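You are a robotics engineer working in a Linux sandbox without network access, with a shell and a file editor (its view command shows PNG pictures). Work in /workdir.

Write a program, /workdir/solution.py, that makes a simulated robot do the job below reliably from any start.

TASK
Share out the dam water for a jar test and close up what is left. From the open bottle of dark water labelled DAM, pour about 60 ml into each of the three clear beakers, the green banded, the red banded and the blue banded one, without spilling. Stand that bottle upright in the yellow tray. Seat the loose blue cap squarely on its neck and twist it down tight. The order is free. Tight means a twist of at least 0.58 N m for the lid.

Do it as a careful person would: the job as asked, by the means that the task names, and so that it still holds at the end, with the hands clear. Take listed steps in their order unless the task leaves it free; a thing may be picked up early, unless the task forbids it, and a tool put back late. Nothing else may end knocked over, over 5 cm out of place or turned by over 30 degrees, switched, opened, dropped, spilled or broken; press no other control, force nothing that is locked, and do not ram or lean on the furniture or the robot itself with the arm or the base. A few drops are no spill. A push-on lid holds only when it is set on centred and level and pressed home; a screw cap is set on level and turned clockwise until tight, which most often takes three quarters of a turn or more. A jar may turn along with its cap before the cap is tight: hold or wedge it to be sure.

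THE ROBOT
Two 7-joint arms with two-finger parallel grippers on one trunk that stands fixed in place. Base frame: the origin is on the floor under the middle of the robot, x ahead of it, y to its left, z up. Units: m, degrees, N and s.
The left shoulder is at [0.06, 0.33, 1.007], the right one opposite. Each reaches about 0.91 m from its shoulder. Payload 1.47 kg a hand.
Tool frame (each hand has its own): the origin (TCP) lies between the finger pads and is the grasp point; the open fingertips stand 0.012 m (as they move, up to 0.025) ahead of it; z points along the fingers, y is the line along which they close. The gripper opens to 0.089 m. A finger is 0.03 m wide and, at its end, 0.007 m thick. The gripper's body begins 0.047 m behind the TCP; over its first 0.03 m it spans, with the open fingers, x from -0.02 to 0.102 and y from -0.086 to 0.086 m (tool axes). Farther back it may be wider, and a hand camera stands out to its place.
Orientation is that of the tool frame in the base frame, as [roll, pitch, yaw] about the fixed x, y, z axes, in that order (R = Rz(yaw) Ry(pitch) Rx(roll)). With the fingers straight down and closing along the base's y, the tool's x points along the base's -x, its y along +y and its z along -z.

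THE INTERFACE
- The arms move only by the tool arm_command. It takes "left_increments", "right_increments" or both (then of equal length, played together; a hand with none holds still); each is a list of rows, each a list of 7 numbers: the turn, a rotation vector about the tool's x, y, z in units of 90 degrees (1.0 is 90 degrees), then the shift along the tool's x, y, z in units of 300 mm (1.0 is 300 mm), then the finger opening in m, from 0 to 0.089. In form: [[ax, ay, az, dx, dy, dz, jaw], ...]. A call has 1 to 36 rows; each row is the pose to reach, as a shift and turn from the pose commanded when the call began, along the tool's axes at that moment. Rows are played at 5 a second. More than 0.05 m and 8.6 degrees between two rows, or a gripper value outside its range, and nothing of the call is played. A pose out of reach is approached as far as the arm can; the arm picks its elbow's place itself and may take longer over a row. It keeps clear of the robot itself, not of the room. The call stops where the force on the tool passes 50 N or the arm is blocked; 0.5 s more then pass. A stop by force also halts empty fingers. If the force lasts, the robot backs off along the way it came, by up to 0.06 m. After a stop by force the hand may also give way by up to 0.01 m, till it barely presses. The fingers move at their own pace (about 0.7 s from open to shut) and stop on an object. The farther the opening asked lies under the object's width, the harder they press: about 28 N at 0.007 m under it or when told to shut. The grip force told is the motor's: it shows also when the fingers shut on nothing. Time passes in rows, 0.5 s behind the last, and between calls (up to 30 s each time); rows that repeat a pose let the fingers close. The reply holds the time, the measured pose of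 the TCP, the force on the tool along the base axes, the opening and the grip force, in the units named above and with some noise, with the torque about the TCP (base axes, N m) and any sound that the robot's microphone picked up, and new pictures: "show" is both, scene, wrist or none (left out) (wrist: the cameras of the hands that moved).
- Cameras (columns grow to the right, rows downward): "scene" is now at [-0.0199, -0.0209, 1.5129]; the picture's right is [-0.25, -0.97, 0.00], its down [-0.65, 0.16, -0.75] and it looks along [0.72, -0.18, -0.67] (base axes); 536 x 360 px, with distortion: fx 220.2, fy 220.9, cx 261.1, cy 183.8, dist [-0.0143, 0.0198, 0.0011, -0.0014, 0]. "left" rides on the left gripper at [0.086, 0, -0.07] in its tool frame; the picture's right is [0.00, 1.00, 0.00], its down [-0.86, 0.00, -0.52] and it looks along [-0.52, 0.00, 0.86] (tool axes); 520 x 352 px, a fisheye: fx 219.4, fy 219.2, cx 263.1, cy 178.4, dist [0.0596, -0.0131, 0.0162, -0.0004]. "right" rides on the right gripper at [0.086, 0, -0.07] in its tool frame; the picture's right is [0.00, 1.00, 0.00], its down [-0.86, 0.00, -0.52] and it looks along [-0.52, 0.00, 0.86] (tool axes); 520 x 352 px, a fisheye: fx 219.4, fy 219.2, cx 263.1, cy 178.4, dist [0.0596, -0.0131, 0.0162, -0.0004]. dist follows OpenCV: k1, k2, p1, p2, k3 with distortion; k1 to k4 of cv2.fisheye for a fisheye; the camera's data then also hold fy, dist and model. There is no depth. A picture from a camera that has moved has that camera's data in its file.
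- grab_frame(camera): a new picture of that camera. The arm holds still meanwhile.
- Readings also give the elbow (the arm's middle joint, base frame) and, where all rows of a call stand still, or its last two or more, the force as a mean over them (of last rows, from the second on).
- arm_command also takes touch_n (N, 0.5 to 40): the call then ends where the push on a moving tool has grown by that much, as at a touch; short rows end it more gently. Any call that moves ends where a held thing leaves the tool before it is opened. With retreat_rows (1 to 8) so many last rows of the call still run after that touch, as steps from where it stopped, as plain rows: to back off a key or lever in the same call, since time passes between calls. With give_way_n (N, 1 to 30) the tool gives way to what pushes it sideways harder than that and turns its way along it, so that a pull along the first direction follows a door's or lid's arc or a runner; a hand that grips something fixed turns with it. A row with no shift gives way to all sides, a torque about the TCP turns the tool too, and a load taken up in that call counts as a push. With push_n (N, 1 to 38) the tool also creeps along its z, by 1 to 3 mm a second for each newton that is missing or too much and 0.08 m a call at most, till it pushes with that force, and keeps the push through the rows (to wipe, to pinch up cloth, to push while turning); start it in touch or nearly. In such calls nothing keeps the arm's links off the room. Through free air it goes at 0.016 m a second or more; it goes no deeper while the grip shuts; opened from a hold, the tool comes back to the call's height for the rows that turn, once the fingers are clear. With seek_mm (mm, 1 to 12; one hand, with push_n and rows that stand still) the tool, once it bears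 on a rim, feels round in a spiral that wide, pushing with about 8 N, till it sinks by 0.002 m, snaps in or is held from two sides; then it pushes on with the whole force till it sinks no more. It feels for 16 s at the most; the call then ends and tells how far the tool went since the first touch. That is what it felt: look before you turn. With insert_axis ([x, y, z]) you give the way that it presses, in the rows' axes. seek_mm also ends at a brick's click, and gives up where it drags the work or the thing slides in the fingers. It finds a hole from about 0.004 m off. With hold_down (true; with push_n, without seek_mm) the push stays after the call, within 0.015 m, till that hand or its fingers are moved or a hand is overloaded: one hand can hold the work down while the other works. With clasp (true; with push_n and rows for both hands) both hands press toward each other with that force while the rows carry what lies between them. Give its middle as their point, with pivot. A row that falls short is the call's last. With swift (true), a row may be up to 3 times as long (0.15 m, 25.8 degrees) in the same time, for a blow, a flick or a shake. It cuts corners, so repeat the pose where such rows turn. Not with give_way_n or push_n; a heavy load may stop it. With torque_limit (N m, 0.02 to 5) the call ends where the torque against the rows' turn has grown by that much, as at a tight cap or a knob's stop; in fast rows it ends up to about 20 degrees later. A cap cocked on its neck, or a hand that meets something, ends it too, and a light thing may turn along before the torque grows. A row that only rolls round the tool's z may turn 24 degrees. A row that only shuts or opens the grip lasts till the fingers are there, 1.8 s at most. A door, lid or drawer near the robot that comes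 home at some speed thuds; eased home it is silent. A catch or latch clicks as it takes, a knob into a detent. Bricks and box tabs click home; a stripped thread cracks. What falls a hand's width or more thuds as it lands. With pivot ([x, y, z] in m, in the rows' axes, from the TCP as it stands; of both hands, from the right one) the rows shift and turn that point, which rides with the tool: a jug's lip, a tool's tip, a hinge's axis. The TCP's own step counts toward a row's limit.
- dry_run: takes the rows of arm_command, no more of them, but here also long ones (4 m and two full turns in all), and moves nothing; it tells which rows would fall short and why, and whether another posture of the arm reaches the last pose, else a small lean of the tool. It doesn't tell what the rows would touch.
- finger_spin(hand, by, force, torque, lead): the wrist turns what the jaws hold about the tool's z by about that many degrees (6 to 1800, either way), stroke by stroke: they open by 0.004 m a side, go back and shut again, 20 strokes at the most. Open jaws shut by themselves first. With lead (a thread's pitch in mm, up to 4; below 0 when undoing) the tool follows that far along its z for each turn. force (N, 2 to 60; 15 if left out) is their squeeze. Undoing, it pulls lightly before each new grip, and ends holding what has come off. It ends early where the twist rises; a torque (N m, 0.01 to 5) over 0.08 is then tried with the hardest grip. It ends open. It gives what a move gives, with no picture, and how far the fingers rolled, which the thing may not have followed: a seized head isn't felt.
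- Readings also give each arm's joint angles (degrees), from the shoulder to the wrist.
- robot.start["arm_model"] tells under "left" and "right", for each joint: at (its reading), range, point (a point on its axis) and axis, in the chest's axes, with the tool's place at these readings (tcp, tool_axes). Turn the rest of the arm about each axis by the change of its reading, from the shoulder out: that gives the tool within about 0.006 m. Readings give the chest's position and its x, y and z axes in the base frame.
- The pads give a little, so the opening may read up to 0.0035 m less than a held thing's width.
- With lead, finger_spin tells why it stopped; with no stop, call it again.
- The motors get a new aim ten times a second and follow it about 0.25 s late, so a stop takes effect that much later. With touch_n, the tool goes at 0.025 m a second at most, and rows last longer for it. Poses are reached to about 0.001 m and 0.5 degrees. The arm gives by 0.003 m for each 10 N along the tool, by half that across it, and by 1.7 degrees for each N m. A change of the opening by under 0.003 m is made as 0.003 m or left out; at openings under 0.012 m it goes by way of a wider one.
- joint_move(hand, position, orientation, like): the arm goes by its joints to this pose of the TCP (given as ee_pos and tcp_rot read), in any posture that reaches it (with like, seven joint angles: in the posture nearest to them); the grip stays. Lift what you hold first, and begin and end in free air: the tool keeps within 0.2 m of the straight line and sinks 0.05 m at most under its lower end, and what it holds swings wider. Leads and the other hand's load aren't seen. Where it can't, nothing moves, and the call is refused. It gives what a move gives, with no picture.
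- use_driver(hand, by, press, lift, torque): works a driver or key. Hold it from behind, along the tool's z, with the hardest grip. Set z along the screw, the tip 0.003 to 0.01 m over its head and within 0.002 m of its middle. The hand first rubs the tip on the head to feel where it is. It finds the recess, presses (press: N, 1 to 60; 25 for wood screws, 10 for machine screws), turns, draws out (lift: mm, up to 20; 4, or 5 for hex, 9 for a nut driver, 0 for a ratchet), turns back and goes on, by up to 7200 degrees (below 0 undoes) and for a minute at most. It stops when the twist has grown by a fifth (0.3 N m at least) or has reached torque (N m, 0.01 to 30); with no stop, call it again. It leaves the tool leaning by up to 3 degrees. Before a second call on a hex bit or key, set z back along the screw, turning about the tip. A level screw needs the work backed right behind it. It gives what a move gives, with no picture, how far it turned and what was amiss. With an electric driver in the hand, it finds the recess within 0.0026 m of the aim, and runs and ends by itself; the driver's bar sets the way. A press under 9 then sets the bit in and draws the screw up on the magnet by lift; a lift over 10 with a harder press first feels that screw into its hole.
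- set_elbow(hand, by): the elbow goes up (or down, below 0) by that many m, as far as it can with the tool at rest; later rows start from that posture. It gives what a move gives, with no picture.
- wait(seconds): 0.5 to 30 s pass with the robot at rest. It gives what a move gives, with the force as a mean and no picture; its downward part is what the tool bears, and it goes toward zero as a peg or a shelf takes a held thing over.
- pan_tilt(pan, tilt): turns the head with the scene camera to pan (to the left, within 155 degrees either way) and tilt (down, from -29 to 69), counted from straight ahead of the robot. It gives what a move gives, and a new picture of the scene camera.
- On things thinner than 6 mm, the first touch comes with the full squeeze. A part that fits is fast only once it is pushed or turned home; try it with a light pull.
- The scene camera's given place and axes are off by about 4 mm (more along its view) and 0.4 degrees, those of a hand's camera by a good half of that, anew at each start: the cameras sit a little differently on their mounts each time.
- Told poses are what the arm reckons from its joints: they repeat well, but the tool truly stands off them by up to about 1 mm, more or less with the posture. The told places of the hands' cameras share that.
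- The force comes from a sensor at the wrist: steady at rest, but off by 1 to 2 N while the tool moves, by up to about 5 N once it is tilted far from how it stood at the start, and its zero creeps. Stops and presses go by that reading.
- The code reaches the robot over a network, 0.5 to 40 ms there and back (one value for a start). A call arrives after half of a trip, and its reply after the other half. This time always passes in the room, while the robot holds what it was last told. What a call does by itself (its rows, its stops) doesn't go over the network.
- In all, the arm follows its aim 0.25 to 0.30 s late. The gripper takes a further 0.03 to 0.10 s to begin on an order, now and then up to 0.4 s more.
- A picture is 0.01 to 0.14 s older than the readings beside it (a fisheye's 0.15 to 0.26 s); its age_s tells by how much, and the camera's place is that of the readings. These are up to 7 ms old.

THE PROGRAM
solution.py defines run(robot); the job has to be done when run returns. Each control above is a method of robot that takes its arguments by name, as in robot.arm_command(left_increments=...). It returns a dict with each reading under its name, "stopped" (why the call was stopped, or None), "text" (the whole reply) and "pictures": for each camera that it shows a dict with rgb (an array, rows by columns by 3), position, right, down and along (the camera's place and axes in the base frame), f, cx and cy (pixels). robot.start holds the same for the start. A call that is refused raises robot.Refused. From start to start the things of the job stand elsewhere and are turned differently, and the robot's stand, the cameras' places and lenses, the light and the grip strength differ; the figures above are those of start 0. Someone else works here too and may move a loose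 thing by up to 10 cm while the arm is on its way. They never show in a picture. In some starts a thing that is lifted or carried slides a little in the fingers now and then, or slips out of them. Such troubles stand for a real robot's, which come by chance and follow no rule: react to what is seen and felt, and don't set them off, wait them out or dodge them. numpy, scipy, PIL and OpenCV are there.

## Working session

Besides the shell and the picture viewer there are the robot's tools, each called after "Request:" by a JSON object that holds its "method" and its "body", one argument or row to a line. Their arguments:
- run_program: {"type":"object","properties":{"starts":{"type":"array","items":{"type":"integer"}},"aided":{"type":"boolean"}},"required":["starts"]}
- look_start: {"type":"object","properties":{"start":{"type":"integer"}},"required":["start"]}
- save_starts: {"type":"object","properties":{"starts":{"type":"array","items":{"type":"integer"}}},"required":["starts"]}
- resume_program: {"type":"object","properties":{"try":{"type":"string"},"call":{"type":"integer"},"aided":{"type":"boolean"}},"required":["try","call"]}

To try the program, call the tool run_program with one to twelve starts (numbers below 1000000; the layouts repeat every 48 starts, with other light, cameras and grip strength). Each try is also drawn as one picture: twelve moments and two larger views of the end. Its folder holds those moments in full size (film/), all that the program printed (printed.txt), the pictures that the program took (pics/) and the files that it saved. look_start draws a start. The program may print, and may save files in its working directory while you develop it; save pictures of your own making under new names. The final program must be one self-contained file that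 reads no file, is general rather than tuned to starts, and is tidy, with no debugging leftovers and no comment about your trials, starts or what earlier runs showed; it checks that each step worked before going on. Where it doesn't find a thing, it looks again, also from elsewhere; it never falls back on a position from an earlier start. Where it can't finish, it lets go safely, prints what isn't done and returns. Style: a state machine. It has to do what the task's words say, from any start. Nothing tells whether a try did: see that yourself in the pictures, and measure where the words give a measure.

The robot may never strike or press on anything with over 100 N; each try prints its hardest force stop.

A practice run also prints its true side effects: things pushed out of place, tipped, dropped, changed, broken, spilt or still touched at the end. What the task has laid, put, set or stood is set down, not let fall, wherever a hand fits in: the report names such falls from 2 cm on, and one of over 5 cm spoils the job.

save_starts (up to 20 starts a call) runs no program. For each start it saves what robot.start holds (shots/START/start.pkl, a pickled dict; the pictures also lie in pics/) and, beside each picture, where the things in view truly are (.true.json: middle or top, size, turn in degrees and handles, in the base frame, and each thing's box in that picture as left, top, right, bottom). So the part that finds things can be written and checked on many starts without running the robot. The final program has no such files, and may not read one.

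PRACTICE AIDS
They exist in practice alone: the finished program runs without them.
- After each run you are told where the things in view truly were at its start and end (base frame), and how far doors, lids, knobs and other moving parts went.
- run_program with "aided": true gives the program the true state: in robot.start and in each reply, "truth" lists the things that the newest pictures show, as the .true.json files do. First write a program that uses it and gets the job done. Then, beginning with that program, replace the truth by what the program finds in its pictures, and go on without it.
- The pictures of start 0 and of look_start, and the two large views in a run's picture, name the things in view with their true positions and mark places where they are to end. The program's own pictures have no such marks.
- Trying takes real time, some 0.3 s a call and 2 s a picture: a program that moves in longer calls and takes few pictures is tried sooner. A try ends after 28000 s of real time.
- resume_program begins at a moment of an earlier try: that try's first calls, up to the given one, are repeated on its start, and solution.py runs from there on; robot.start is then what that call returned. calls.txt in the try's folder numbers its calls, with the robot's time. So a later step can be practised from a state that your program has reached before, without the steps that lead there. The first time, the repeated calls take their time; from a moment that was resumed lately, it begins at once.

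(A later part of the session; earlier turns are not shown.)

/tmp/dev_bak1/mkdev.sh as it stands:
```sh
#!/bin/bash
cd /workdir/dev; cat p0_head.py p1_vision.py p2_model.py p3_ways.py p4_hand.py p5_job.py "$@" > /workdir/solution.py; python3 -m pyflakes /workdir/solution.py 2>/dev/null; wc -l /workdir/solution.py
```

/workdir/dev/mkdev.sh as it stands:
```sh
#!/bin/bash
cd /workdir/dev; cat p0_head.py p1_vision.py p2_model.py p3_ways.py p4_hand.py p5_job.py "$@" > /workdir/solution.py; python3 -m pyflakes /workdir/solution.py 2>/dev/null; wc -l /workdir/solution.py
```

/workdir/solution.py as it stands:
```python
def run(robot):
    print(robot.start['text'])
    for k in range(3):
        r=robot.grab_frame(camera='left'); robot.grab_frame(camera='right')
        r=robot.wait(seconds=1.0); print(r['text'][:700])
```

Request:
{"method": "resume_program", "body": {
  "try": "029_start3038",
  "call": 164
}}

```text
start 3038: the program ran to its end; ended at 286 s after 9 calls; force stops 0; side effects: bottle dam tipped; picture: runs/030_start3038/film.png
truly, at the start (base frame, m): sample bottle middle [0.711, 0.181, 0.946], turned 108.0 degrees; green banded beaker middle [0.717, 0.088, 0.925], turned -88.0 degrees; red banded beaker middle [0.72, -0.045, 0.925], turned -171.0 degrees; blue banded beaker middle [0.611, -0.001, 0.925], turned -45.0 degrees; yellow fittings tray top [0.672, 0.42, 0.883], turned -109.0 degrees
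truly, at the end (base frame, m): sample bottle middle [0.658, 0.055, 0.91], turned -137.0 degrees; green banded beaker middle [0.717, 0.088, 0.925], turned -88.0 degrees; red banded beaker middle [0.72, -0.045, 0.925], turned -171.0 degrees; blue banded beaker middle [0.611, -0.001, 0.925], turned -45.0 degrees; yellow fittings tray top [0.672, 0.42, 0.883], turned -109.0 degrees; lid middle [0.7, 0.01, 0.91], turned 43.0 degrees; fittings tray middle [0.672, 0.42, 0.9], turned -109.0 degrees; sample vial middle [0.9, -0.03, 0.922], turned -90.0 degrees; sample vial middle [0.9, -0.095, 0.922], turned -90.0 degrees; lid middle [0.9, 0.385, 1.008], turned -90.0 degrees; pH four buffer bottle middle [0.9, 0.385, 0.946], turned -90.0 degrees; sample vial middle [0.9, -0.16, 0.922], turned -90.0 degrees
truly, parts that move: vials drawer slides from 0 (shut) to 368 (open) mm: 0 at the start, 0 to 0 on the way, 0 at the end; electrode arm slides from 0 (shut) to 90 (open) mm: 0.1 at the start, 0.1 to 0.1 on the way, 0.1 at the end; turbidity meter lid turns from 0 (shut) to 100 (open) degrees: -0 at the start, -0 to -0 on the way, -0 at the end; ball valve handle turns from 0 (shut) to 90 (open) degrees: -0 at the start, -0 to -0 on the way, -0 at the end
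gles: [-58.7, -38.4, -0.2, 132.2, 52.1, 62.6, -74.3]
right_elbow: [-0.0132, -0.21, 1.2689]
left joints allow a turn about the tool's z of: [50.0, -290.0]
chest position: [0.0001, 0.0001, 1.0069]
chest axes: [[1.0, 0.0, -0.0001], [0.0, 1.0, 0.0], [0.0001, 0.0, 1.0]]
head pan, tilt: [8.0, 48.8]
stopped in row 8 (left hand): the held thing left the tool; the commanded pose is now the measured one
t: 283.2
left_ee_pos: [0.594, 0.1299, 1.0467]
left_tcp_rot: [179.9, -67.9, -50.4]
left_ft_force: [-0.3, 1.6, 1.0]
left_mean force: [-0.22, 1.6, 1.0]
left_moment: [0.01, 0.06, -0.12]
left_width: 0.0452
left_finger_force: 0.1
left_joint angles: [7.0, -4.7, 5.3, 129.2, 100.4, 35.9, -118.7]
left_elbow: [0.087, 0.322, 1.3031]
right_ee_pos: [0.3801, -0.58, 1.1998]
right_tcp_rot: [179.8, -55.0, 0.2]
right_ft_force: [0.2, -0.7, 0.0]
right_mean force: [0.1, -0.79, 0.07]
right_moment: [0.08, -0.01, 0.09]
right_width: 0.0887
right_finger_force: 0.2
right_joint angles: [-58.7, -38.4, -0.2, 132.2, 52.1, 62.6, -74.3]
right_elbow: [-0.0132, -0.21, 1.2689]
chest position: [0.0, 0.0001, 1.0069]
chest axes: [
t: 284.7
left_ee_pos: [0.594, 0.1299, 1.0467]
left_tcp_rot: [179.9, -67.9, -50.4]
left_ft_force: [-0.3, 1.5, 1.0]
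left_mean force: [-0.25, 1.6, 0.98]
left_moment: [0.01, 0.06, -0.12]
left_width: 0.0452
left_finger_force: 0.0
left_joint angles: [7.0, -4.7, 5.3, 129.2, 100.4, 35.9, -118.7]
left_elbow: [0.087, 0.322, 1.3031]
right_ee_pos: [0.3801, -0.58, 1.1998]
right_tcp_rot: [179.8, -55.0, 0.2]
right_ft_force: [0.0, -0.8, 0.0]
right_mean force: [0.1, -0.79, 0.07]
right_moment: [0.08, -0.01, 0.09]
right_width: 0.0887
right_finger_force: 0.1
right_joint angles: [-58.7, -38.4, -0.2, 132.2, 52.1, 62.6, -74.3]
right_elbow: [-0.0132, -0.21, 1.2689]
chest position: [0.0, 0.0001, 1.0069]
chest axes: 
t: 286.3
left_ee_pos: [0.594, 0.13, 1.0468]
left_tcp_rot: [179.9, -67.9, -50.4]
left_ft_force: [-0.3, 1.7, 1.1]
left_mean force: [-0.29, 1.63, 1.01]
left_moment: [0.02, 0.07, -0.13]
left_width: 0.0452
left_finger_force: 0.1
left_joint angles: [7.0, -4.7, 5.3, 129.2, 100.4, 35.9, -118.7]
left_elbow: [0.087, 0.322, 1.3031]
right_ee_pos: [0.3801, -0.58, 1.1998]
right_tcp_rot: [179.8, -55.0, 0.2]
right_ft_force: [0.1, -0.8, 0.1]
right_mean force: [0.12, -0.83, 0.08]
right_moment: [0.08, 0.0, 0.09]
right_width: 0.0887
right_finger_force: 0.0
right_joint angles: [-58.7, -38.4, -0.2, 132.2, 52.1, 62.6, -74.3]
right_elbow: [-0.0132, -0.21, 1.2689]
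chest position: [0.0, 0.0001, 1.0069]
chest axes: [[
```

```bash
cd /workdir/dev; ./mkdev.sh; wc -l ../solution.py; diff ../solution.py clean_v4.py && echo same; ls; ls ../runs | tail -20
```

```text
1574 /workdir/solution.py
1574 ../solution.py
same
base.py
cam.py
clean_v1.py
clean_v2.py
clean_v3.py
clean_v4.py
dbg.py
e1.py
e2.py
e3.py
e4.py
e5.py
e6.py
ed.py
edges.json
edges.py
iktest.py
kin.py
lg.py
lib.py
lint.py
mall.sh
mk.sh
mkdev.sh
mkdump.sh
mock.py
p0_head.py
p1_vision.py
p2_model.py
p3_ways.py
p4_hand.py
p5_job.py
plot.py
side.py
side2.py
sv.py
t_2032.py
t_2051.py
t_audit.py
t_b.py
t_blue.py
t_cmp.py
t_end.py
t_ev.py
t_false.py
t_fill.py
t_g.py
t_g2.py
t_gv.py
t_held.py
t_look.py
t_seat.py
t_slide.py
t_survey.py
t_thin.py
t_thin2.py
t_tilt.py
t_w.py
t_x.py
tail_cal.py
tail_cock.py
tail_dump.py
tail_log.py
tail_model.py
tail_quiet.py
tail_shift.py
tail_unscrew.py
tail_weigh.py
tools.py
truth.py
028_start3029
028_start3030
028_start3031
028_start3032
028_start3033
028_start3034
028_start3059
029_start3035
029_start3036
029_start3037
029_start3038
029_start3039
029_start3040
029_start3041
029_start3042
029_start3043
029_start3044
029_start3045
029_start3046
030_start3038
```

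```bash
cd /workdir/dev; cat p0_head.py p1_vision.py
```

```text
"""Share out the dam water into three beakers, cap the bottle and stand it in the tray.

The job is a state machine (class Job).  Things are found in the hand cameras' pictures as
circles of known size, every move is first played through on a model of the arm, and each
share is measured by the water's edge in the beaker while it is poured.

Units: metres, degrees, newtons, millilitres.  Places are in the robot's base frame.
"""
import contextlib
import itertools
import math
from collections import Counter, namedtuple

import cv2
import numpy as np
from scipy.ndimage import gaussian_filter1d
from scipy.spatial.distance import cdist
from scipy.spatial.transform import Rotation

# The job
SHARE = 60.0
TIGHT = 0.58
BEAKERS = ('green', 'red', 'blue')

# The bench and the things on it; heights count from a thing's foot
BENCH = 0.88
WORK_DEPTH = 0.305          # the strip behind the front edge that is free of other equipment
BOTTLE_R, SHOULDER_H = 0.030, 0.093
RING_H = 0.116              # the blue ring on the bottle's neck, as wide as the cap
NECK_R, MOUTH_H = 0.0175, 0.133
CAP_R, CAP_H = 0.021, 0.016
SEATED_H, CLOSED_H = 0.123, 0.120   # the cap's lower edge when set on and when screwed home
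LEAD = 3                            # the thread's pitch in millimetres
BEAKER_R, BEAKER_H = 0.036, 0.090
RIM_R, RIM_H, BAND_H = 0.0352, 0.089, 0.072
WATER_R, WATER_FLOOR = 0.0325, 0.002
THIN_LAYER = 22.0           # less water than this hardly climbs a beaker's wall
TRAY_HALF, TRAY_H, TRAY_FLOOR = np.array([0.13, 0.10]), 0.04, 0.003

# The hands
OPEN = 0.089
MOST_ROWS = 36
CAMERA = np.array([0.0856, 0.0, -0.0704])
LEFT, UP = np.array([0.0, 1.0, 0.0]), np.array([0.0, 0.0, 1.0])


# --------------------------------------------------------------------------- geometry

Pose = namedtuple('Pose', 'p R')


def turn(axis, degrees):
    """The rotation matrix about a unit axis."""
    return Rotation.from_rotvec(np.asarray(axis, float) * math.radians(degrees)).as_matrix()


def heading(degrees):
    """The level unit vector that points so many degrees left of straight ahead."""
    return np.array([math.cos(math.radians(degrees)), math.sin(math.radians(degrees)), 0.0])


def tool_frame(yaw, dip):
    """Tool axes with the fingers along a heading, dipped below level, the camera on top."""
    level = np.array([[0.0, 0.0, 1.0], [0.0, -1.0, 0.0], [1.0, 0.0, 0.0]])
    return turn(UP, yaw) @ turn(LEFT, dip) @ level


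def above(place, height):
    """The point at a height over the bench."""
    return np.array([place[0], place[1], BENCH + height])


def apart(a, b):
    """The level distance between two places."""
    return math.hypot(a[0] - b[0], a[1] - b[1])


def shifted(pose, by):
    return Pose(pose.p + by, pose.R)


def carried(pose, frame):
    """A pose that is given in a frame, in the axes that the frame itself is given in."""
    return Pose(frame.p + frame.R @ pose.p, frame.R @ pose.R)


def standing(place, height, yaw):
    """The frame of an upright thing whose foot is at a height over the bench."""
    return Pose(above(place, height), turn(UP, yaw))


def between(a, b, step, swing):
    """Poses from a (left out) to b, at most `step` metres and `swing` degrees apart."""
    spin = Rotation.from_matrix(a.R.T @ b.R).as_rotvec()
    count = max(1, math.ceil(max(np.linalg.norm(b.p - a.p) / step,
                                 math.degrees(np.linalg.norm(spin)) / swing) - 1e-6))
    parts = np.arange(1, count + 1) / count
    turns = Rotation.from_rotvec(parts[:, None] * spin).as_matrix()
    return [Pose(a.p + (b.p - a.p) * t, a.R @ r) for t, r in zip(parts, turns)]


def path(route, step, swing):
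    """A route's poses with as many between them as the steps need."""
    return [route[0]] + [pose for a, b in zip(route, route[1:]) for pose in between(a, b, step, swing)]


# --------------------------------------------------------------------------- seeing

Circle = namedtuple('Circle', 'centre radius support')
Lie = namedtuple('Lie', 'shift pitch')


class View:
    """One picture, as maps of brightness and colour that are read at points of the room."""

    def __init__(self, picture, hidden=()):
        self.pic = picture
        self.eye = np.asarray(picture['position'], float)
        rgb = picture['rgb'].astype(np.float32) + 1.0
        tint = (rgb / rgb.mean(2, keepdims=True)).reshape(-1, 3)
        grey = (np.abs(tint - 1).max(1) < 0.13) & (rgb.mean(2).ravel() > 45)
        if grey.sum() > 1000:
            rgb = rgb / np.median(tint[grey], 0)
        r, g, b = rgb.transpose(2, 0, 1)
        scale = rgb.max(2) + 25
        self.maps = {'light': np.log(rgb.mean(2) + 12),
                     'dark': 1 - rgb.mean(2) / 255,
                     'blue': (b - 0.75 * r - 0.25 * g) / scale,
                     'blue edge': (b - 0.75 * r - 0.25 * g) / 255,
                     'green': (g - np.maximum(r, b)) / scale,
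                     'red': (r - g - np.abs(g - b)) / scale,
                     'yellow': (np.minimum(r, 1.3 * g) - b - 0.5 * np.abs(r - 1.3 * g)) / scale}
        blind = self._blind_spots(hidden)
        for values in self.maps.values():
            values[blind] = np.nan

    def _blind_spots(self, hidden):
        """Pixels outside the lens's circle or behind the given balls (x, y, z, radius)."""
        pic = self.pic
        rows, columns = np.indices(pic['rgb'].shape[:2])
        rays = np.stack([(columns - pic['cx']) / pic['f'], (rows - pic['cy']) / pic['fy']], -1)
        blind = np.zeros(rows.shape, np.uint8)
        if pic['model'] == 'fisheye':
            blind[np.linalg.norm(rays, axis=-1) > 1.14] = 1
        for *centre, radius in hidden:
            sight = np.array(centre) - self.eye
            length = np.linalg.norm(sight)
            if length < 1.2 * radius or sight @ pic['along'] < 0:
                continue
            across = np.linalg.svd(sight[None])[2][1:] * radius / math.sqrt(1 - (radius / length) ** 2)
            outline = self.pixels(centre + spokes(16)[:, :2] @ across)
            cv2.fillConvexPoly(blind, np.clip(outline, -2000, 2000).astype(np.int32), 1)
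        return blind > 0

    def pixels(self, points):
        pic, k = self.pic, self.pic['dist']
        d = np.asarray(points, float) - self.eye
        x, y, z = d @ pic['right'], d @ pic['down'], d @ pic['along']
        if pic['model'] == 'fisheye':
            r = np.maximum(np.hypot(x, y), 1e-9)
            t = np.arctan2(r, z)
            s = t * np.polyval([k[3], k[2], k[1], k[0], 1], np.minimum(t, 1.5) ** 2) / r
            u, v = x * s, y * s
        else:
            x, y = x / np.maximum(z, 1e-3), y / np.maximum(z, 1e-3)
            r2 = np.minimum(x * x + y * y, 4.0)
            s = np.polyval([k[4], k[1], k[0], 1], r2)
            u = x * s + 2 * k[2] * x * y + k[3] * (r2 + 2 * x * x)
            v = y * s + k[2] * (r2 + 2 * y * y) + 2 * k[3] * x * y
        return np.stack([pic['cx'] + pic['f'] * u, pic['cy'] + pic['fy'] * v], -1)

    def read(self, name, points):
        """A map's values at a two-dimensional array of points; NaN where they are not seen."""
        where = np.clip(self.pixels(points), -99, 9999).astype(np.float32)
        return cv2.remap(self.maps[name], where[..., 0], where[..., 1], cv2.INTER_LINEAR,
                         borderMode=cv2.BORDER_CONSTANT, borderValue=float('nan'))


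def spokes(count):
    """Level unit vectors evenly round the compass."""
    angles = np.arange(count) * 2 * math.pi / count
    return np.stack([np.cos(angles), np.sin(angles), np.zeros(count)], -1)


def grid(box, cell, height):
    """Points that cover a box (x from, x to, y from, y to) at a height over the bench."""
    x, y = np.meshgrid(np.arange(box[0], box[1], cell), np.arange(box[2], box[3], cell), indexing='ij')
    return np.stack([x, y, np.full(x.shape, BENCH + height)], -1)


def around(place, reach):
    return place[0] - reach, place[0] + reach, place[1] - reach, place[1] + reach


# How a round thing shows from above: the map, the height of its top, the radius at which the
# map stands out, the radii at which it does not, and the contrast that counts in full.
Mark = namedtuple('Mark', 'map height on off contrast')
MARKS = {'beaker': Mark('light', RIM_H, RIM_R, (RIM_R - 0.0055, RIM_R + 0.0055), 0.10),
         'bottle': Mark('blue', RING_H, 0.019, (0.009, 0.028), 0.10),
         'cap': Mark('blue', CAP_H, 0.015, (0.034,), 0.20),
         'closed': Mark('blue', CLOSED_H + CAP_H, 0.015, (0.034,), 0.20)}


def find_marks(view, mark, box, least=0.5, most=8):
    """Places in a box where a mark shows, best first, each with its score from 0 to 1.

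    Places that are seen at a glancing angle are left out: their distance would be unsure.
    """
    cell, pad = 0.002, 24
    points = grid(np.add(box, np.array([-1, 1, -1, 1]) * pad * cell), cell, mark.height)
    values = view.read(mark.map, points)
    rows, columns = np.array(values.shape) - 2 * pad

    def at(offset):
        i, j = np.round(offset[:2] / cell).astype(int) + pad
        return values[i:i + rows, j:j + columns]

    total, seen = np.zeros((rows, columns), np.float32), np.zeros((rows, columns), np.float32)
    for spoke in spokes(32):
        rise = at(spoke * mark.on) - np.max([at(spoke * r) for r in mark.off], 0)
        seen += np.isfinite(rise)
        total += np.nan_to_num(np.clip(rise / mark.contrast, -0.3, 1))
    sight = view.eye - points[pad:-pad, pad:-pad]
    score = total / np.maximum(seen, 22) * (sight[..., 2] > 0.35 * np.linalg.norm(sight, axis=-1))
    found = []
    while len(found) < most and score.max() > least:
        i, j = np.unravel_index(score.argmax(), score.shape)
        found.append((points[i + pad, j + pad, :2], float(score[i, j])))
        score[max(i - 14, 0):i + 15, max(j - 14, 0):j + 15] = 0
    return found


def trace(view, name, points, outward, reach, least, ridge=False):
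    """How far outward of each point the map falls off (or has a ridge); NaN where it doesn't."""
    pixel = np.linalg.norm(points.mean(0) - view.eye) / view.pic['f']
    step = min(pixel / 3, 0.0003)
    blur = max(pixel, 0.0011 if ridge else 0.0) / step
    pad = int(3 * blur) + 1
    count = int(reach / step) + pad
    offsets = np.arange(-count, count + 1) * step
    profile = view.read(name, points[:, None] + offsets[:, None] * outward[:, None])
    order = 2 if ridge else 1
    response = -gaussian_filter1d(profile, blur, order=order, truncate=3) * blur ** order * 2.5
    response = np.nan_to_num(response[:, pad:-pad], nan=-1.0)
    best = response.argmax(1)
    inner = np.clip(best, 1, response.shape[1] - 2)
    a, b, c = (response[np.arange(len(best)), inner + k] for k in (-1, 0, 1))
    good = (best == inner) & (b > least) & (a > 0) & (c > 0)
    fine = 0.5 * (a - c) / np.minimum(a - 2 * b + c, -1e-9)
    return np.where(good, offsets[inner + pad] + fine * step, np.nan)


def fit_offsets(design, offsets, slack, leeway):
    """Numbers, each with its leeway, that explain most traced offsets to within `slack`; the share that fit."""
    count, seen = len(offsets), np.isfinite(offsets)
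    design, offsets = design[seen], offsets[seen]
    if len(offsets) < 8:
        return np.zeros(len(leeway)), 0.0
    picks = np.random.default_rng(0).integers(len(offsets), size=(120, len(leeway)))
    prior = np.diag((slack / np.array(leeway)) ** 2)
    some = design[picks].transpose(0, 2, 1)
    tries = np.linalg.solve(some @ design[picks] + 0.1 * prior, some @ offsets[picks][..., None])[..., 0]
    fit = tries[np.minimum(np.abs(tries @ design.T - offsets), 2 * slack).sum(1).argmin()]
    for _ in range(6):
        weight = np.maximum(1 - ((design @ fit - offsets) / (2.5 * slack)) ** 2, 0) ** 2
        fit = np.linalg.solve(design.T * weight @ design + prior, design.T * weight @ offsets)
    return fit, float((np.abs(design @ fit - offsets) < 1.5 * slack).sum() / count)


def fit_circle(outward, offsets, slack):
    """The shift (x, y) and growth of a circle that explain radial offsets, and the share that fit."""
    return fit_offsets(np.c_[outward[:, :2], np.ones(len(outward))], offsets, slack, (0.02, 0.02, 0.002))


def fit_rim(view, place):
    """A beaker's bright rim near a place."""
    out, centre, radius = spokes(96), above(place, RIM_H), RIM_R
    slack = max(0.0004, 0.5 * np.linalg.norm(centre - view.eye) / view.pic['f'])
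    for reach in (0.006, 0.003):
        offsets = trace(view, 'light', centre + out * radius, out, reach, 0.04, ridge=True)
        fit, support = fit_circle(out, offsets, slack)
        centre, radius = centre + [fit[0], fit[1], 0], radius + fit[2]
    return Circle(centre, radius, support)


# The blue parts are drums as wide as the cap: how high their tops are, and how tall they are
BLUE_DRUMS = {'bottle': (RING_H + 0.001, 0.002), 'cap': (CAP_H, CAP_H), 'closed': (CLOSED_H + CAP_H, CAP_H + 0.005)}


def drum_outline(view, top, radius, tall, out, axis=UP):
    """Points of a drum's outline: on its lower edge towards the camera, else on its upper one."""
    edge = top + out * radius
    return edge - np.outer(((view.eye - edge) * out).sum(1) > 0, axis * tall)


def match_drum(view, top, tall, shifts):
    """Of a blue drum's top shifted in many ways, the one whose outline shows best, and how well (0 to 1)."""
    out = spokes(32)
    edge = shifts[:, None] + drum_outline(view, top, CAP_R, tall, out)
    across = out * max(0.0015, np.linalg.norm(top - view.eye) / view.pic['f'])
    rise = np.clip((view.read('blue', edge - across) - view.read('blue', edge + across)) / 0.2, -0.4, 1)
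    scores = np.nansum(rise, 1) / np.maximum(np.isfinite(rise).sum(1), 24)
    return top + shifts[scores.argmax()], float(scores.max())


def fit_blue(view, top, tall):
    """The outline of an upright blue drum with its top near a point."""
    out, centre, radius = spokes(96), top, CAP_R
    pixel = np.linalg.norm(centre - view.eye) / view.pic['f']
    for reach in (0.002 + pixel, 0.001 + pixel):
        edge = drum_outline(view, centre, radius, tall, out)
        fit, support = fit_circle(out, trace(view, 'blue edge', edge, out, reach, 0.02), max(0.0003, pixel / 2))
        centre, radius = centre + [fit[0], fit[1], 0], radius + fit[2]
    return Circle(centre, radius, support)


def band_colour(view, place):
    """The colour of the band of a beaker at a place, or None."""
    band = np.stack([above(place, BAND_H + dz) + spokes(48) * RIM_R for dz in (-0.004, 0.0, 0.004)])
    shares = {}
    for colour, least in zip(BEAKERS, (0.05, 0.08, 0.10)):
        values = view.read(colour, band)
        shares[colour] = (values > least).sum() / max(np.isfinite(values).sum(), 60)
    second, first = sorted(shares, key=shares.get)[1:]
    return first if shares[first] > max(0.12, 1.5 * shares[second]) else None


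Sighting = namedtuple('Sighting', 'place worth')


def sighting(view, circle, score):
    """A thing's place; it is worth more the clearer and the nearer it was seen."""
    return Sighting(circle.centre[:2], score * circle.support / np.linalg.norm(circle.centre - view.eye))


def is_neck(view, rim, bottle):
    """Whether what looks like a beaker's rim is in line with the neck of the bottle at a place."""
    scales = (view.eye[2] - BENCH - np.array([RING_H, MOUTH_H])) / (view.eye[2] - rim.centre[2])
    return any(apart(view.eye + (rim.centre - view.eye) * scale, bottle) < CAP_R for scale in scales)


def see_beakers(view, box, known):
    """Sightings of the beakers in a box, by colour: that of the one known to be there, or of the band."""
    found = {}
    for place, score in find_marks(view, MARKS['beaker'], box, least=0.4):
        rim = fit_rim(view, place)
        if 'bottle' in known and is_neck(view, rim, known['bottle']):
            continue
        there = [colour for colour in BEAKERS if colour in known and apart(known[colour], rim.centre) < 0.02]
        colour = there[0] if there else band_colour(view, rim.centre)
        if colour and colour not in found and rim.support > 0.45 and abs(rim.radius - RIM_R) < 0.003:
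            found[colour] = sighting(view, rim, score)
    return found


def is_band(view, ring, beaker):
    """Whether what looks like the neck ring is the band of the beaker at a place, seen from close by."""
    scale = (view.eye[2] - BENCH - BAND_H) / (view.eye[2] - ring.centre[2])
    return scale * CAP_R > 0.75 * BEAKER_R and apart(view.eye + (ring.centre - view.eye) * scale, beaker) < BEAKER_R


def see_blue(view, box, kind, known):
    """A sighting of the open bottle's neck ring, the loose cap or the closed bottle, or None."""
    height, tall = BLUE_DRUMS[kind]
    shifts, found = np.mgrid[-18:19:1.5, -18:19:1.5, 0:1].reshape(3, -1).T / 1000, []
    for place, _ in find_marks(view, MARKS[kind], box, least=0.45, most=5):
        top, score = match_drum(view, above(place, height), tall, shifts)
        outline = fit_blue(view, top, tall)
        if kind == 'bottle' and 'blue' in known and is_band(view, outline, known['blue']):
            continue
        middle = view.read('blue', outline.centre + spokes(12) * np.array([0.003, 0.009])[:, None, None])
        solid = (middle > 0.12).mean() > 0.7
        sized = abs(outline.radius - CAP_R) < 0.002 + np.linalg.norm(top - view.eye) / view.pic['f']
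        if solid != (kind == 'bottle') and sized and outline.support > 0.45 and score > (0.72 if solid else 0.45):
            found.append((score * outline.support, sighting(view, outline, score)))
    return max(found, key=lambda each: each[0])[1] if found else None


def see_held(picture, frame, kind, may_tip=False):
    """How a thing between the fingers lies in a frame: the shift of its blue top, and its pitch; None if unseen."""
    view = View({**picture, 'position': (picture['position'] - frame.p) @ frame.R,
                 **{axis: picture[axis] @ frame.R for axis in ('right', 'down', 'along')}})
    height, tall = BLUE_DRUMS[kind]
    top = match_drum(view, UP * height, tall, np.mgrid[-15:16:1.5, -6:7:1.5, -20:21:2].reshape(3, -1).T / 1000)[0]
    pitch = 0.0
    for reach in (0.0022, 0.0015, 0.0015, 0.0012):
        axes = turn(LEFT, pitch)
        out, axis = spokes(96) @ axes.T, axes[:, 2]
        edge = drum_outline(view, top, CAP_R, tall, out, axis)
        sight = edge - view.eye
        by_shift = out - np.outer((out * sight).sum(1) / (sight @ axis), axis)
        by_pitch = (by_shift * np.cross(LEFT, edge - top)).sum(1) * math.radians(1)
        fit, support = fit_offsets(np.c_[by_shift, by_pitch], trace(view, 'blue edge', edge, out, reach, 0.02),
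                                   0.0003, (0.02, 0.02, 0.02, 10 if may_tip else 0.01))
        top, pitch = top + fit[:3], pitch + fit[3]
    return Lie(top - UP * height, pitch) if support > 0.35 else None


def see_tray(views, box, least):
    """A sighting of the yellow tray's middle (x, y) and turn, if enough of its area and border fit."""
    cell, border = 0.005, 0.02
    box = np.add(box, (-0.15, 0.15, -0.15, 0.15))
    votes = 0
    for view in views:
        yellow = np.minimum(*(view.read('yellow', grid(box, cell, h)) for h in (0.0, TRAY_H)))
        votes = votes + np.where(np.isnan(yellow), 0.0, np.where(yellow > 0.25, 1.0, -0.6))
    votes = np.clip(votes, -1, 1).astype(np.float32)
    local = grid(around((0, 0), 0.1925), cell, 0.0) + [cell / 2, cell / 2, 0]
    best, place = least, None
    for yaw in range(0, 180, 4):
        beyond = (np.abs(local @ turn(UP, yaw))[..., :2] - TRAY_HALF).max(-1)
        shape = np.where(beyond < 0, 1.0, np.where(beyond < border, -1.0, 0.0)).astype(np.float32)
        score = cv2.filter2D(votes, -1, shape / np.abs(shape).sum(), borderType=cv2.BORDER_CONSTANT)
        i, j = np.unravel_index(score.argmax(), score.shape)
        if score[i, j] > best:
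            best, place = float(score[i, j]), np.array([box[0] + i * cell, box[2] + j * cell, yaw])
    if place is None:
        return None
    return Sighting(place, best / min(np.linalg.norm(above(place, 0.0) - view.eye) for view in views))


def see_bench_edge(views):
    """How far ahead the bench's light top begins."""
    points = grid((0.42, 0.76, -0.6, 0.6), 0.004, 0.0)
    rise = 0
    for view in views:
        light = view.read('light', points)
        steps = light[4:] - light[:-4]
        rise = rise + np.nansum(np.clip(steps, -0.25, 0.25), 1)
    return float(points[2 + gaussian_filter1d(rise, 1.0).argmax(), 0, 0])


def see_water(view, place):
    """The millilitres in the beaker under the camera, or None if that can't be told.

    The rim's size fixes where the beaker stands from the camera; the level is the height at
    which the dark water meets the wall.  A thin layer has no clear edge and goes by its shade.
    """
    rim = fit_rim(view, place)
    if rim.support < 0.3 or abs(rim.radius - RIM_R) > 0.004:
        return None
    foot = view.eye + (rim.centre - view.eye) * RIM_R / rim.radius - UP * RIM_H
    out = spokes(144)
    wall = foot + out * WATER_R
    lever = ((wall - view.eye) * out).sum(1)
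    floor = 1 - view.read('dark', foot + UP * 0.01 + out * np.array([0.006, 0.012, 0.018])[:, None, None])
    dry = 1 - view.read('dark', wall[lever > 0.03] + UP * np.array([0.045, 0.05, 0.055])[:, None, None])
    if np.isfinite(floor).sum() < 100 or np.isfinite(dry).sum() < 50:
        return None
    floor, dry = np.nanmedian(floor), np.nanmedian(dry)
    by_shade = float(100 * max(1 - floor / dry, 0) ** 2)
    if by_shade < THIN_LAYER:
        return by_shade
    level = 0.019
    for reach in (0.010, 0.002):
        drop = view.eye[2] - foot[2] - level
        offsets = trace(view, 'dark', wall + UP * level, out, reach, 0.25 * (dry - floor))
        fit, support = fit_offsets(np.c_[out[:, :2], lever / drop], offsets, 0.0003, (0.00005, 0.00005, 0.02))
        level += fit[2] / (1 + fit[2] / drop)
    if support < 0.35:
        return None
    by_edge = float(math.pi * WATER_R ** 2 * (level - WATER_FLOOR) * 1e6)
    return by_edge if by_edge > THIN_LAYER else by_shade
```

```bash
cd /workdir/dev; cat p2_model.py p3_ways.py
```

```text
# --------------------------------------------------------------------------- foreseeing

HOME = np.radians([10, -48, 0, 147, -19, 27, 21])   # an easy posture, the hand over the bench's edge
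TWIST_JOINT = 2         # twists the upper arm; at zero the elbow is on top
ELBOW_RANGE = np.radians([30, 170])


class ArmModel:
    """One arm's kinematics, worked out for many postures at once."""

    def __init__(self, model, chest):
        self.at = np.radians(model['at'])
        self.low, self.high = np.radians(model['range']).T
        self.low[3], self.high[3] = ELBOW_RANGE
        self.points = np.array(model['point']) @ chest.R.T + chest.p
        self.axes = np.array(model['axis']) @ chest.R.T
        self.axes /= np.linalg.norm(self.axes, axis=1, keepdims=True)
        self.tool = carried(Pose(np.array(model['tcp']), np.array(model['tool_axes']).T), chest)

    def links(self, postures):
        """The tool's poses, a point on each joint's axis, and those axes."""
        spin, shift = np.tile(np.eye(3), (len(postures), 1, 1)), np.zeros((len(postures), 3))
        points, axes = [], []
        for point, axis, angles in zip(self.points, self.axes, (postures - self.at).T):
            points.append(spin @ point + shift)
            axes.append(spin @ axis)
            spin = spin @ Rotation.from_rotvec(np.outer(angles, axis)).as_matrix()
            shift = points[-1] - spin @ point
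        return Pose(spin @ self.tool.p + shift, spin @ self.tool.R), np.stack(points, 1), np.stack(axes, 1)

    def follow(self, postures, goals, rounds=3, locked=()):
        """The postures that bring the tool to nearby goals with the least motion, and the miss."""
        for _ in range(rounds):
            tool, points, axes = self.links(postures)
            error = np.c_[goals.p - tool.p, 0.3 * np.cross(tool.R, goals.R, axis=1).sum(2) / 2]
            effect = np.concatenate([np.cross(axes, tool.p[:, None] - points), 0.3 * axes], 2)
            effect[:, list(locked)] = 0
            for _ in range(2):
                square = effect.transpose(0, 2, 1) @ effect + 1e-5 * np.eye(6)
                step = (effect @ np.linalg.solve(square, error[..., None]))[..., 0]
                at_stop = np.where(step > 0, postures >= self.high, postures <= self.low)
                if not at_stop.any():
                    break
                effect[at_stop] = 0
            step /= np.maximum(1, np.abs(step).max(1, keepdims=True) / 0.3)
            postures = np.clip(postures + step, self.low, self.high)
        return postures, np.linalg.norm(error, axis=1)

    def postures_for(self, goals):
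        """Easy postures for goals anywhere in reach, grown from the home posture."""
        postures = np.tile(HOME, (len(goals.p), 1))
        home = self.links(postures)[0]
        spin = Rotation.from_matrix(home.R.transpose(0, 2, 1) @ goals.R).as_rotvec()
        for part in np.linspace(0.1, 1, 10):
            on_way = Pose(home.p + part * (goals.p - home.p),
                          home.R @ Rotation.from_rotvec(part * spin).as_matrix())
            postures = self.follow(postures, on_way, rounds=2, locked=[TWIST_JOINT])[0]
        return self.follow(postures, goals)[0]

    def balls(self, postures, on_tool):
        """Balls (x, y, z, radius) that cover the given ones of the tool frame, wrist and forearm."""
        tool, points, axes = self.links(postures)
        wrist, elbow = points[:, 4], points[:, 3]
        back = axes[:, 4] * np.sign(((elbow - wrist) * axes[:, 4]).sum(1, keepdims=True))
        arm = [(wrist + points[:, 6]) / 2, wrist, *(wrist + back * k for k in (0.06, 0.12, 0.18, 0.24)), elbow]
        centres = np.concatenate([on_tool[:, :3] @ tool.R.transpose(0, 2, 1) + tool.p[:, None],
                                  np.stack(arm, 1)], 1)
        radii = np.r_[on_tool[:, 3], 0.038, 0.040, 0.046, 0.050, 0.054, 0.058, 0.070]
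        return np.concatenate([centres, np.broadcast_to(radii[:, None], (*centres.shape[:2], 1))], 2)


def fingertip_balls(jaw):
    return np.array([(x, side * (jaw / 2 + 0.005), z, 0.008)
                     for x in (-0.010, 0.010) for side in (-1, 1) for z in (-0.002, 0.018)])


def hand_balls(jaw):
    """Balls that cover the finger linkages, the gripper's body, the flange and the camera."""
    knuckle = 0.042 + 0.33 * jaw
    linkage = ((jaw / 2 + 0.006, -0.022), (knuckle - 0.008, -0.040), (knuckle, -0.058), (knuckle - 0.018, -0.075))
    return np.array([(0, side * y, z, 0.015) for side in (-1, 1) for y, z in linkage]
                    + [(0, y, -0.071, 0.025) for y in (-0.028, 0, 0.028)]
                    + [(0, y, -0.110, 0.032) for y in (-0.014, 0.014)]
                    + [(0, 0, z, 0.039) for z in (-0.15, -0.185, -0.22, -0.255)]
                    + [(0.092, 0, -0.080, 0.018), (0.060, 0, -0.100, 0.016)])


LOAD_BALLS = {'cap': np.array([(0, 0, CAP_H / 2, 0.023)]),
              'bottle': np.array([(0, 0, h, BOTTLE_R + 0.001) for h in (0.031, 0.055, 0.080)]
                                 + [(0, 0, RING_H + 0.003, 0.023)]
                                 + [(x, y, 0.008, 0.009) for x, y, _ in spokes(8) * 0.023])}


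def load_balls(load, grip):
    """Balls in the tool frame that cover a thing held with a grip."""
    if load is None:
        return np.zeros((0, 4))
    balls = LOAD_BALLS[load]
    return np.c_[(balls[:, :3] - grip.p) @ grip.R, balls[:, 3]]


def corner_distance(a, b):
    """The distance from a solid that a point lies beyond by a and b in two square directions."""
    return np.hypot(np.maximum(a, 0), np.maximum(b, 0)) + np.minimum(np.maximum(a, b), 0)


class Room:
    """Where the bench and the things on it were last seen."""

    DRUMS = {'bottle': ((BOTTLE_R, SHOULDER_H + 0.007), (CAP_R, CLOSED_H + CAP_H)), 'cap': ((CAP_R, CAP_H),),
             **{colour: ((BEAKER_R, BEAKER_H),) for colour in BEAKERS}}

    def __init__(self):
        self.edge = None
        self.places = {}
        self.worths = {}
        self.changes = 0

    def strip(self):
        """The box of the bench in which the things of the job stand."""
        return self.edge, self.edge + WORK_DEPTH, -0.8, 0.8

    def note(self, name, seen):
        """Take a sighting in if it is good enough beside the last one, or lies farther off than it can err."""
        off = apart(seen.place, self.places.get(name, seen.place))
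        moved = off > 0.02
        if seen.worth > (1.3 if moved else 0.7) * self.worths.get(name, 0.0) or off > 0.012 + 0.06 / seen.worth ** 2:
            self.places[name], self.worths[name] = np.array(seen.place), seen.worth
            self.changes += moved

    def forget(self, name):
        """Strike a thing that has been picked up."""
        del self.places[name], self.worths[name]

    def beyond_tray(self, points):
        """How far points lie outside the tray's walls; below zero within them."""
        x, y, yaw = self.places['tray']
        beyond = np.abs((np.asarray(points)[..., :2] - (x, y)) @ turn(UP, yaw)[:2, :2]) - TRAY_HALF
        return corner_distance(beyond[..., 0], beyond[..., 1])

    def gaps(self, balls):
        """Each ball's gap to each obstacle, by the obstacle's name."""
        x, y, z, radius = np.moveaxis(balls, -1, 0)
        height, back = z - BENCH, self.edge + WORK_DEPTH
        gaps = {'bench': corner_distance(self.edge - 0.01 - x, height),
                'equipment': np.minimum(corner_distance(back - x, height - 0.14),
                                        corner_distance(back + 0.09 - x, height - 0.45))}
        for name, place in self.places.items():
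            if name == 'tray':
                gaps[name] = corner_distance(np.abs(self.beyond_tray(balls) + 0.004) - 0.008, height - TRAY_H)
            else:
                level = np.hypot(x - place[0], y - place[1])
                gaps[name] = np.min([corner_distance(level - r, height - h) for r, h in self.DRUMS[name]], 0)
        return {name: gap - radius for name, gap in gaps.items()}


# One way of doing a step: the tool's poses, a bonus for a favoured way, and what the step needs to know
Way = namedtuple('Way', 'route bonus detail')
Plan = namedtuple('Plan', 'worth route detail posture')
LEAST_GAP = 0.003


def stacked(poses):
    return Pose(np.array([pose.p for pose in poses]), np.array([pose.R for pose in poses]))


def foresee(room, hand, ways, start, jaw, load=None, grip=None, touches=(), other=None):
    """Play ways through on the arm's model; plans for those that are clear and in reach, best first.

    The arm starts from 'here', or by a 'swing' of its joints to a way's first pose, or is
    only imagined 'there'.  The fingertips and the load may come up to the things in `touches`.
    """
    ways, model = list(ways), hand.model
    if not ways:
        return []
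    paths = [path([hand.pose, *way.route] if start == 'here' else way.route, 0.03, 10) for way in ways]
    near = np.r_[fingertip_balls(jaw), load_balls(load, grip)]
    on_tool = np.r_[near, hand_balls(jaw)]
    others = other.balls(with_load=False) if other else np.zeros((0, 4))
    least = {}

    def mind_gaps(which, postures):
        balls = model.balls(postures, on_tool)
        gaps = {name: gap[:, len(near) if name in ('bench', *touches) else 0:]
                for name, gap in room.gaps(balls).items()}
        centres = balls[..., :3].reshape(-1, 3)
        close = others[((others[:, :3] > centres.min(0) - 0.16) & (others[:, :3] < centres.max(0) + 0.16)).all(1)]
        if len(close):
            gaps['arm'] = (cdist(centres, close[:, :3]) - close[:, 3]).min(1).reshape(len(balls), -1) - balls[..., 3]
        for name, gap in gaps.items():
            so_far = least.setdefault(name, np.ones(len(ways)))
            so_far[which] = np.minimum(so_far[which], gap.min(1))

    alive = np.arange(len(ways))
    if start == 'here':
        first = np.tile(hand.posture, (len(ways), 1))
    else:
        first = model.postures_for(stacked([poses[0] for poses in paths]))
    if start == 'swing':
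        for part in np.linspace(0.1, 0.9, 9):
            mind_gaps(alive, hand.posture + part * (first - hand.posture))
    postures, lengths = first.copy(), np.array([len(poses) for poses in paths])
    sound, margin, travel = np.ones(len(ways), bool), np.ones(len(ways)), np.zeros(len(ways))
    for k in range(1 if start == 'here' else 0, lengths.max()):
        alive = np.flatnonzero(sound & (lengths > k))
        if not len(alive):
            break
        after, miss = model.follow(postures[alive], stacked([paths[i][k] for i in alive]), rounds=4)
        step = np.abs(after - postures[alive]).max(1)
        postures[alive] = after
        travel[alive] += step + 4 * np.maximum(step - 0.25, 0)
        margin[alive] = np.minimum(margin[alive], np.minimum(after - model.low, model.high - after).min(1))
        mind_gaps(alive, after)
        sound[alive] = (miss < 0.002) & (step < 0.6)
        sound &= np.min(list(least.values()), 0) > LEAST_GAP
    crowding = sum(np.maximum(1 - gap / 0.045, 0) ** 2 + 2 * np.maximum(1 - gap / 0.012, 0) for gap in least.values())
    strain = np.maximum(1 - margin / 0.4, 0) ** 2
    worth = np.array([way.bonus for way in ways]) - 2 * (crowding + strain) - 0.08 * travel
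    plans = [Plan(worth[i], ways[i].route, ways[i].detail, first[i]) for i in np.flatnonzero(sound)]
    return sorted(plans, key=lambda plan: -plan.worth)


# --------------------------------------------------------------------------- ways of doing the steps

def side_grip(dip, height):
    """The tool's pose in the frame of a bottle that it holds by the body."""
    return Pose(np.array([-0.003, 0.0, height]), tool_frame(0, dip))


def top_grip(lean):
    """The tool's pose in the frame of a cap that it holds from above with its fingertips."""
    frame = tool_frame(0, 90 - lean)
    return Pose(UP * (0.010 + 0.015 * math.sin(math.radians(lean))) - frame[:, 2] * 0.016, frame)


# Grips with their bonuses.  The low, level one keeps the camera out of the other hand's way.
CARRY_GRIPS = ((side_grip(22, 0.062), 0.0), (side_grip(14, 0.062), -0.5), (side_grip(28, 0.066), -0.7))
STEADY_GRIPS = ((side_grip(5, 0.048), 0.0),)
CAP_GRIPS = ((top_grip(0), 0.0), (top_grip(15), -1.5), (top_grip(30), -2.0))
CAP_JAW = 0.062
CARRY_H = 0.105         # at this height a load passes over the beakers
FREE_H = 0.21           # and at this one a hand may swing
LOOK_POINT = np.array([0.025, 0.0, 0.085])   # in the tool frame: in full view, also past a held cap
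POURING_HAND = np.r_[fingertip_balls(2 * BOTTLE_R), hand_balls(2 * BOTTLE_R)]
PEEK_TILT, GAUGE_TILT = 30, 74

# The water that stays in the bottle at a tilt
TILTS = (40, 46, 52, 58, 61, 64, 67, 70, 73, 76, 79, 82, 85, 88, 91, 94, 99)
KEPT = (284, 277, 268, 254, 246, 235, 221, 204, 181, 156, 130, 104, 79, 56, 35, 17, 0)
DWELL = 2.5             # seconds that a burst stays at its steepest

Grasp = namedtuple('Grasp', 'place grip')
Spout = namedtuple('Spout', 'beaker yaw towards lift')


def kept_at(tilt):
    return float(np.interp(tilt, TILTS, KEPT))


def tilt_keeping(water):
    return float(np.interp(water, KEPT[::-1], TILTS[::-1]))


def lagging(poured):
    """What the bottle still holds beyond what it keeps, when a burst has poured so much."""
    return 4.0 + 0.2 * poured


def way_in(at, yaw, back, up):
    """The high pose and the near one by which a hand comes to a pose, or leaves it."""
    near = shifted(at, UP * up - heading(yaw) * back)
    return Pose(above(near.p, FREE_H) - heading(yaw) * 0.03, at.R), near


def ways_to_grasp(hand, place, grips, lift):
    """Routes (high, near, at, lifted) that bring the open fingers round the standing bottle.

    A hand that is not to lift it comes from its own side if it can, to leave room for the other one.
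    """
    for (grip, bonus), swerve, slope in itertools.product(grips, range(-60, 61, 15), ((0.07, 0.03), (0.04, 0.09))):
        yaw = hand.bearing(place) + swerve
        at = carried(grip, standing(place, 0.0, yaw))
        bonus -= 2 * slope[1] + (0.0 if lift else max(1 + hand.side * yaw / 50, 0))
        yield Way([*way_in(at, yaw, *slope), at, shifted(at, UP * lift)], bonus, Grasp(place, grip))


def ways_to_set(hand, grip, place, floor=0.0, bonus=0.0):
    """Routes (over, at, near, high) that set a load down and leave it."""
    for swerve, slope in itertools.product(range(-60, 61, 15), ((0.07, 0.03), (0.04, 0.09))):
        yaw = hand.bearing(place) + swerve
        at = carried(grip, standing(place, floor, yaw))
        route = [shifted(at, UP * (CARRY_H - floor)), at, *way_in(at, yaw, *slope)[::-1]]
        yield Way(route, bonus - 2 * slope[1], Grasp(place, grip))


def ways_from_above(hand, place, top, height, grips):
    """Routes (high, two looks a quarter turn apart, near, at) to a cap's foot at a height.

    In both looks the circle at the height `top` lies at the same point of the tool frame.
    """
    bearing = hand.bearing(place)
    for (grip, bonus), swerve, lean, quarter in itertools.product(grips, range(-90, 91, 15), (0, 12), (-90, 90)):
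        at = carried(grip, standing(place, height, bearing + swerve))
        frame = turn(heading(bearing - 90), lean) @ at.R
        first, second = (Pose(above(place, top) - axes @ LOOK_POINT, axes)
                         for axes in (frame @ turn(UP, quarter), frame))
        high = Pose(above(first.p, FREE_H) - heading(bearing) * 0.05, first.R)
        yield Way([high, first, second, shifted(at, UP * 0.025), at], bonus - lean / 40, Grasp(place, grip))


def ways_to_wait(hand, grip, place):
    """Routes that lift the cap and hold it on the hand's own side of the bottle."""
    for (height, inward), aside, short, yaw in itertools.product(((0.16, 0.05), (0.20, 0.05), (0.20, 0.13)),
                                                                 (0.18, 0.24), (0.02, 0.10), range(-60, 61, 30)):
        clear = Pose(above(hand.pose.p, height) - heading(hand.bearing(hand.pose.p)) * inward, hand.pose.R)
        waiting = carried(grip, standing((place[0] - short, place[1] + hand.side * aside), FREE_H - 0.025, yaw))
        yield Way([shifted(hand.pose, UP * 0.02), clear, waiting], hand.side * yaw / 300, None)


def tipped(grip, place, spout, tilt, high=False):
    """The tool's pose with the bottle tilted and its lip over the middle of the beaker at a place.

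    The lip is as low as lets hand and bottle clear the rim; or else high, and drawn back from the beaker.
    """
    towards = heading(spout.towards)
    tip = turn(np.cross(UP, towards), tilt)
    from_lip = carried(grip, Pose(-tip @ (towards * NECK_R + UP * MOUTH_H), tip @ turn(UP, spout.yaw)))
    balls = np.r_[POURING_HAND, load_balls('bottle', grip)]
    from_lip = shifted(from_lip, -towards * (0.04 if high else 0.008))
    centres, reach = from_lip.p + balls[:, :3] @ from_lip.R.T, balls[:, 3] + 0.012
    beside = 0.0 if high else 4 * np.maximum(np.hypot(centres[:, 0], centres[:, 1]) - BEAKER_R - 0.8 * reach, 0)
    height = BEAKER_H + spout.lift + (reach - centres[:, 2] - beside).max()
    return shifted(from_lip, above(place, height))


def ways_to_pour(hand, grip, beaker, place, last):
    """Routes (upright, peek, then ever steeper) that tip the bottle over a beaker up to a last tilt."""
    bonuses = {45: -0.6, 60: 0.0, 75: -0.2, 90: -1.0}
    for swerve, side, aside, lift in itertools.product(range(-60, 61, 15), (-1, 1), bonuses, (0.0, 0.02)):
        yaw = hand.bearing(place) + swerve
        spout = Spout(beaker, yaw, yaw + side * aside, lift)
        route = [tipped(grip, place, spout, tilt, high=True) for tilt in (0, PEEK_TILT)]
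        route += [tipped(grip, place, spout, tilt) for tilt in np.linspace(TILTS[0], last, 7)]
        yield Way(route, bonuses[aside] - 40 * lift, spout)
```

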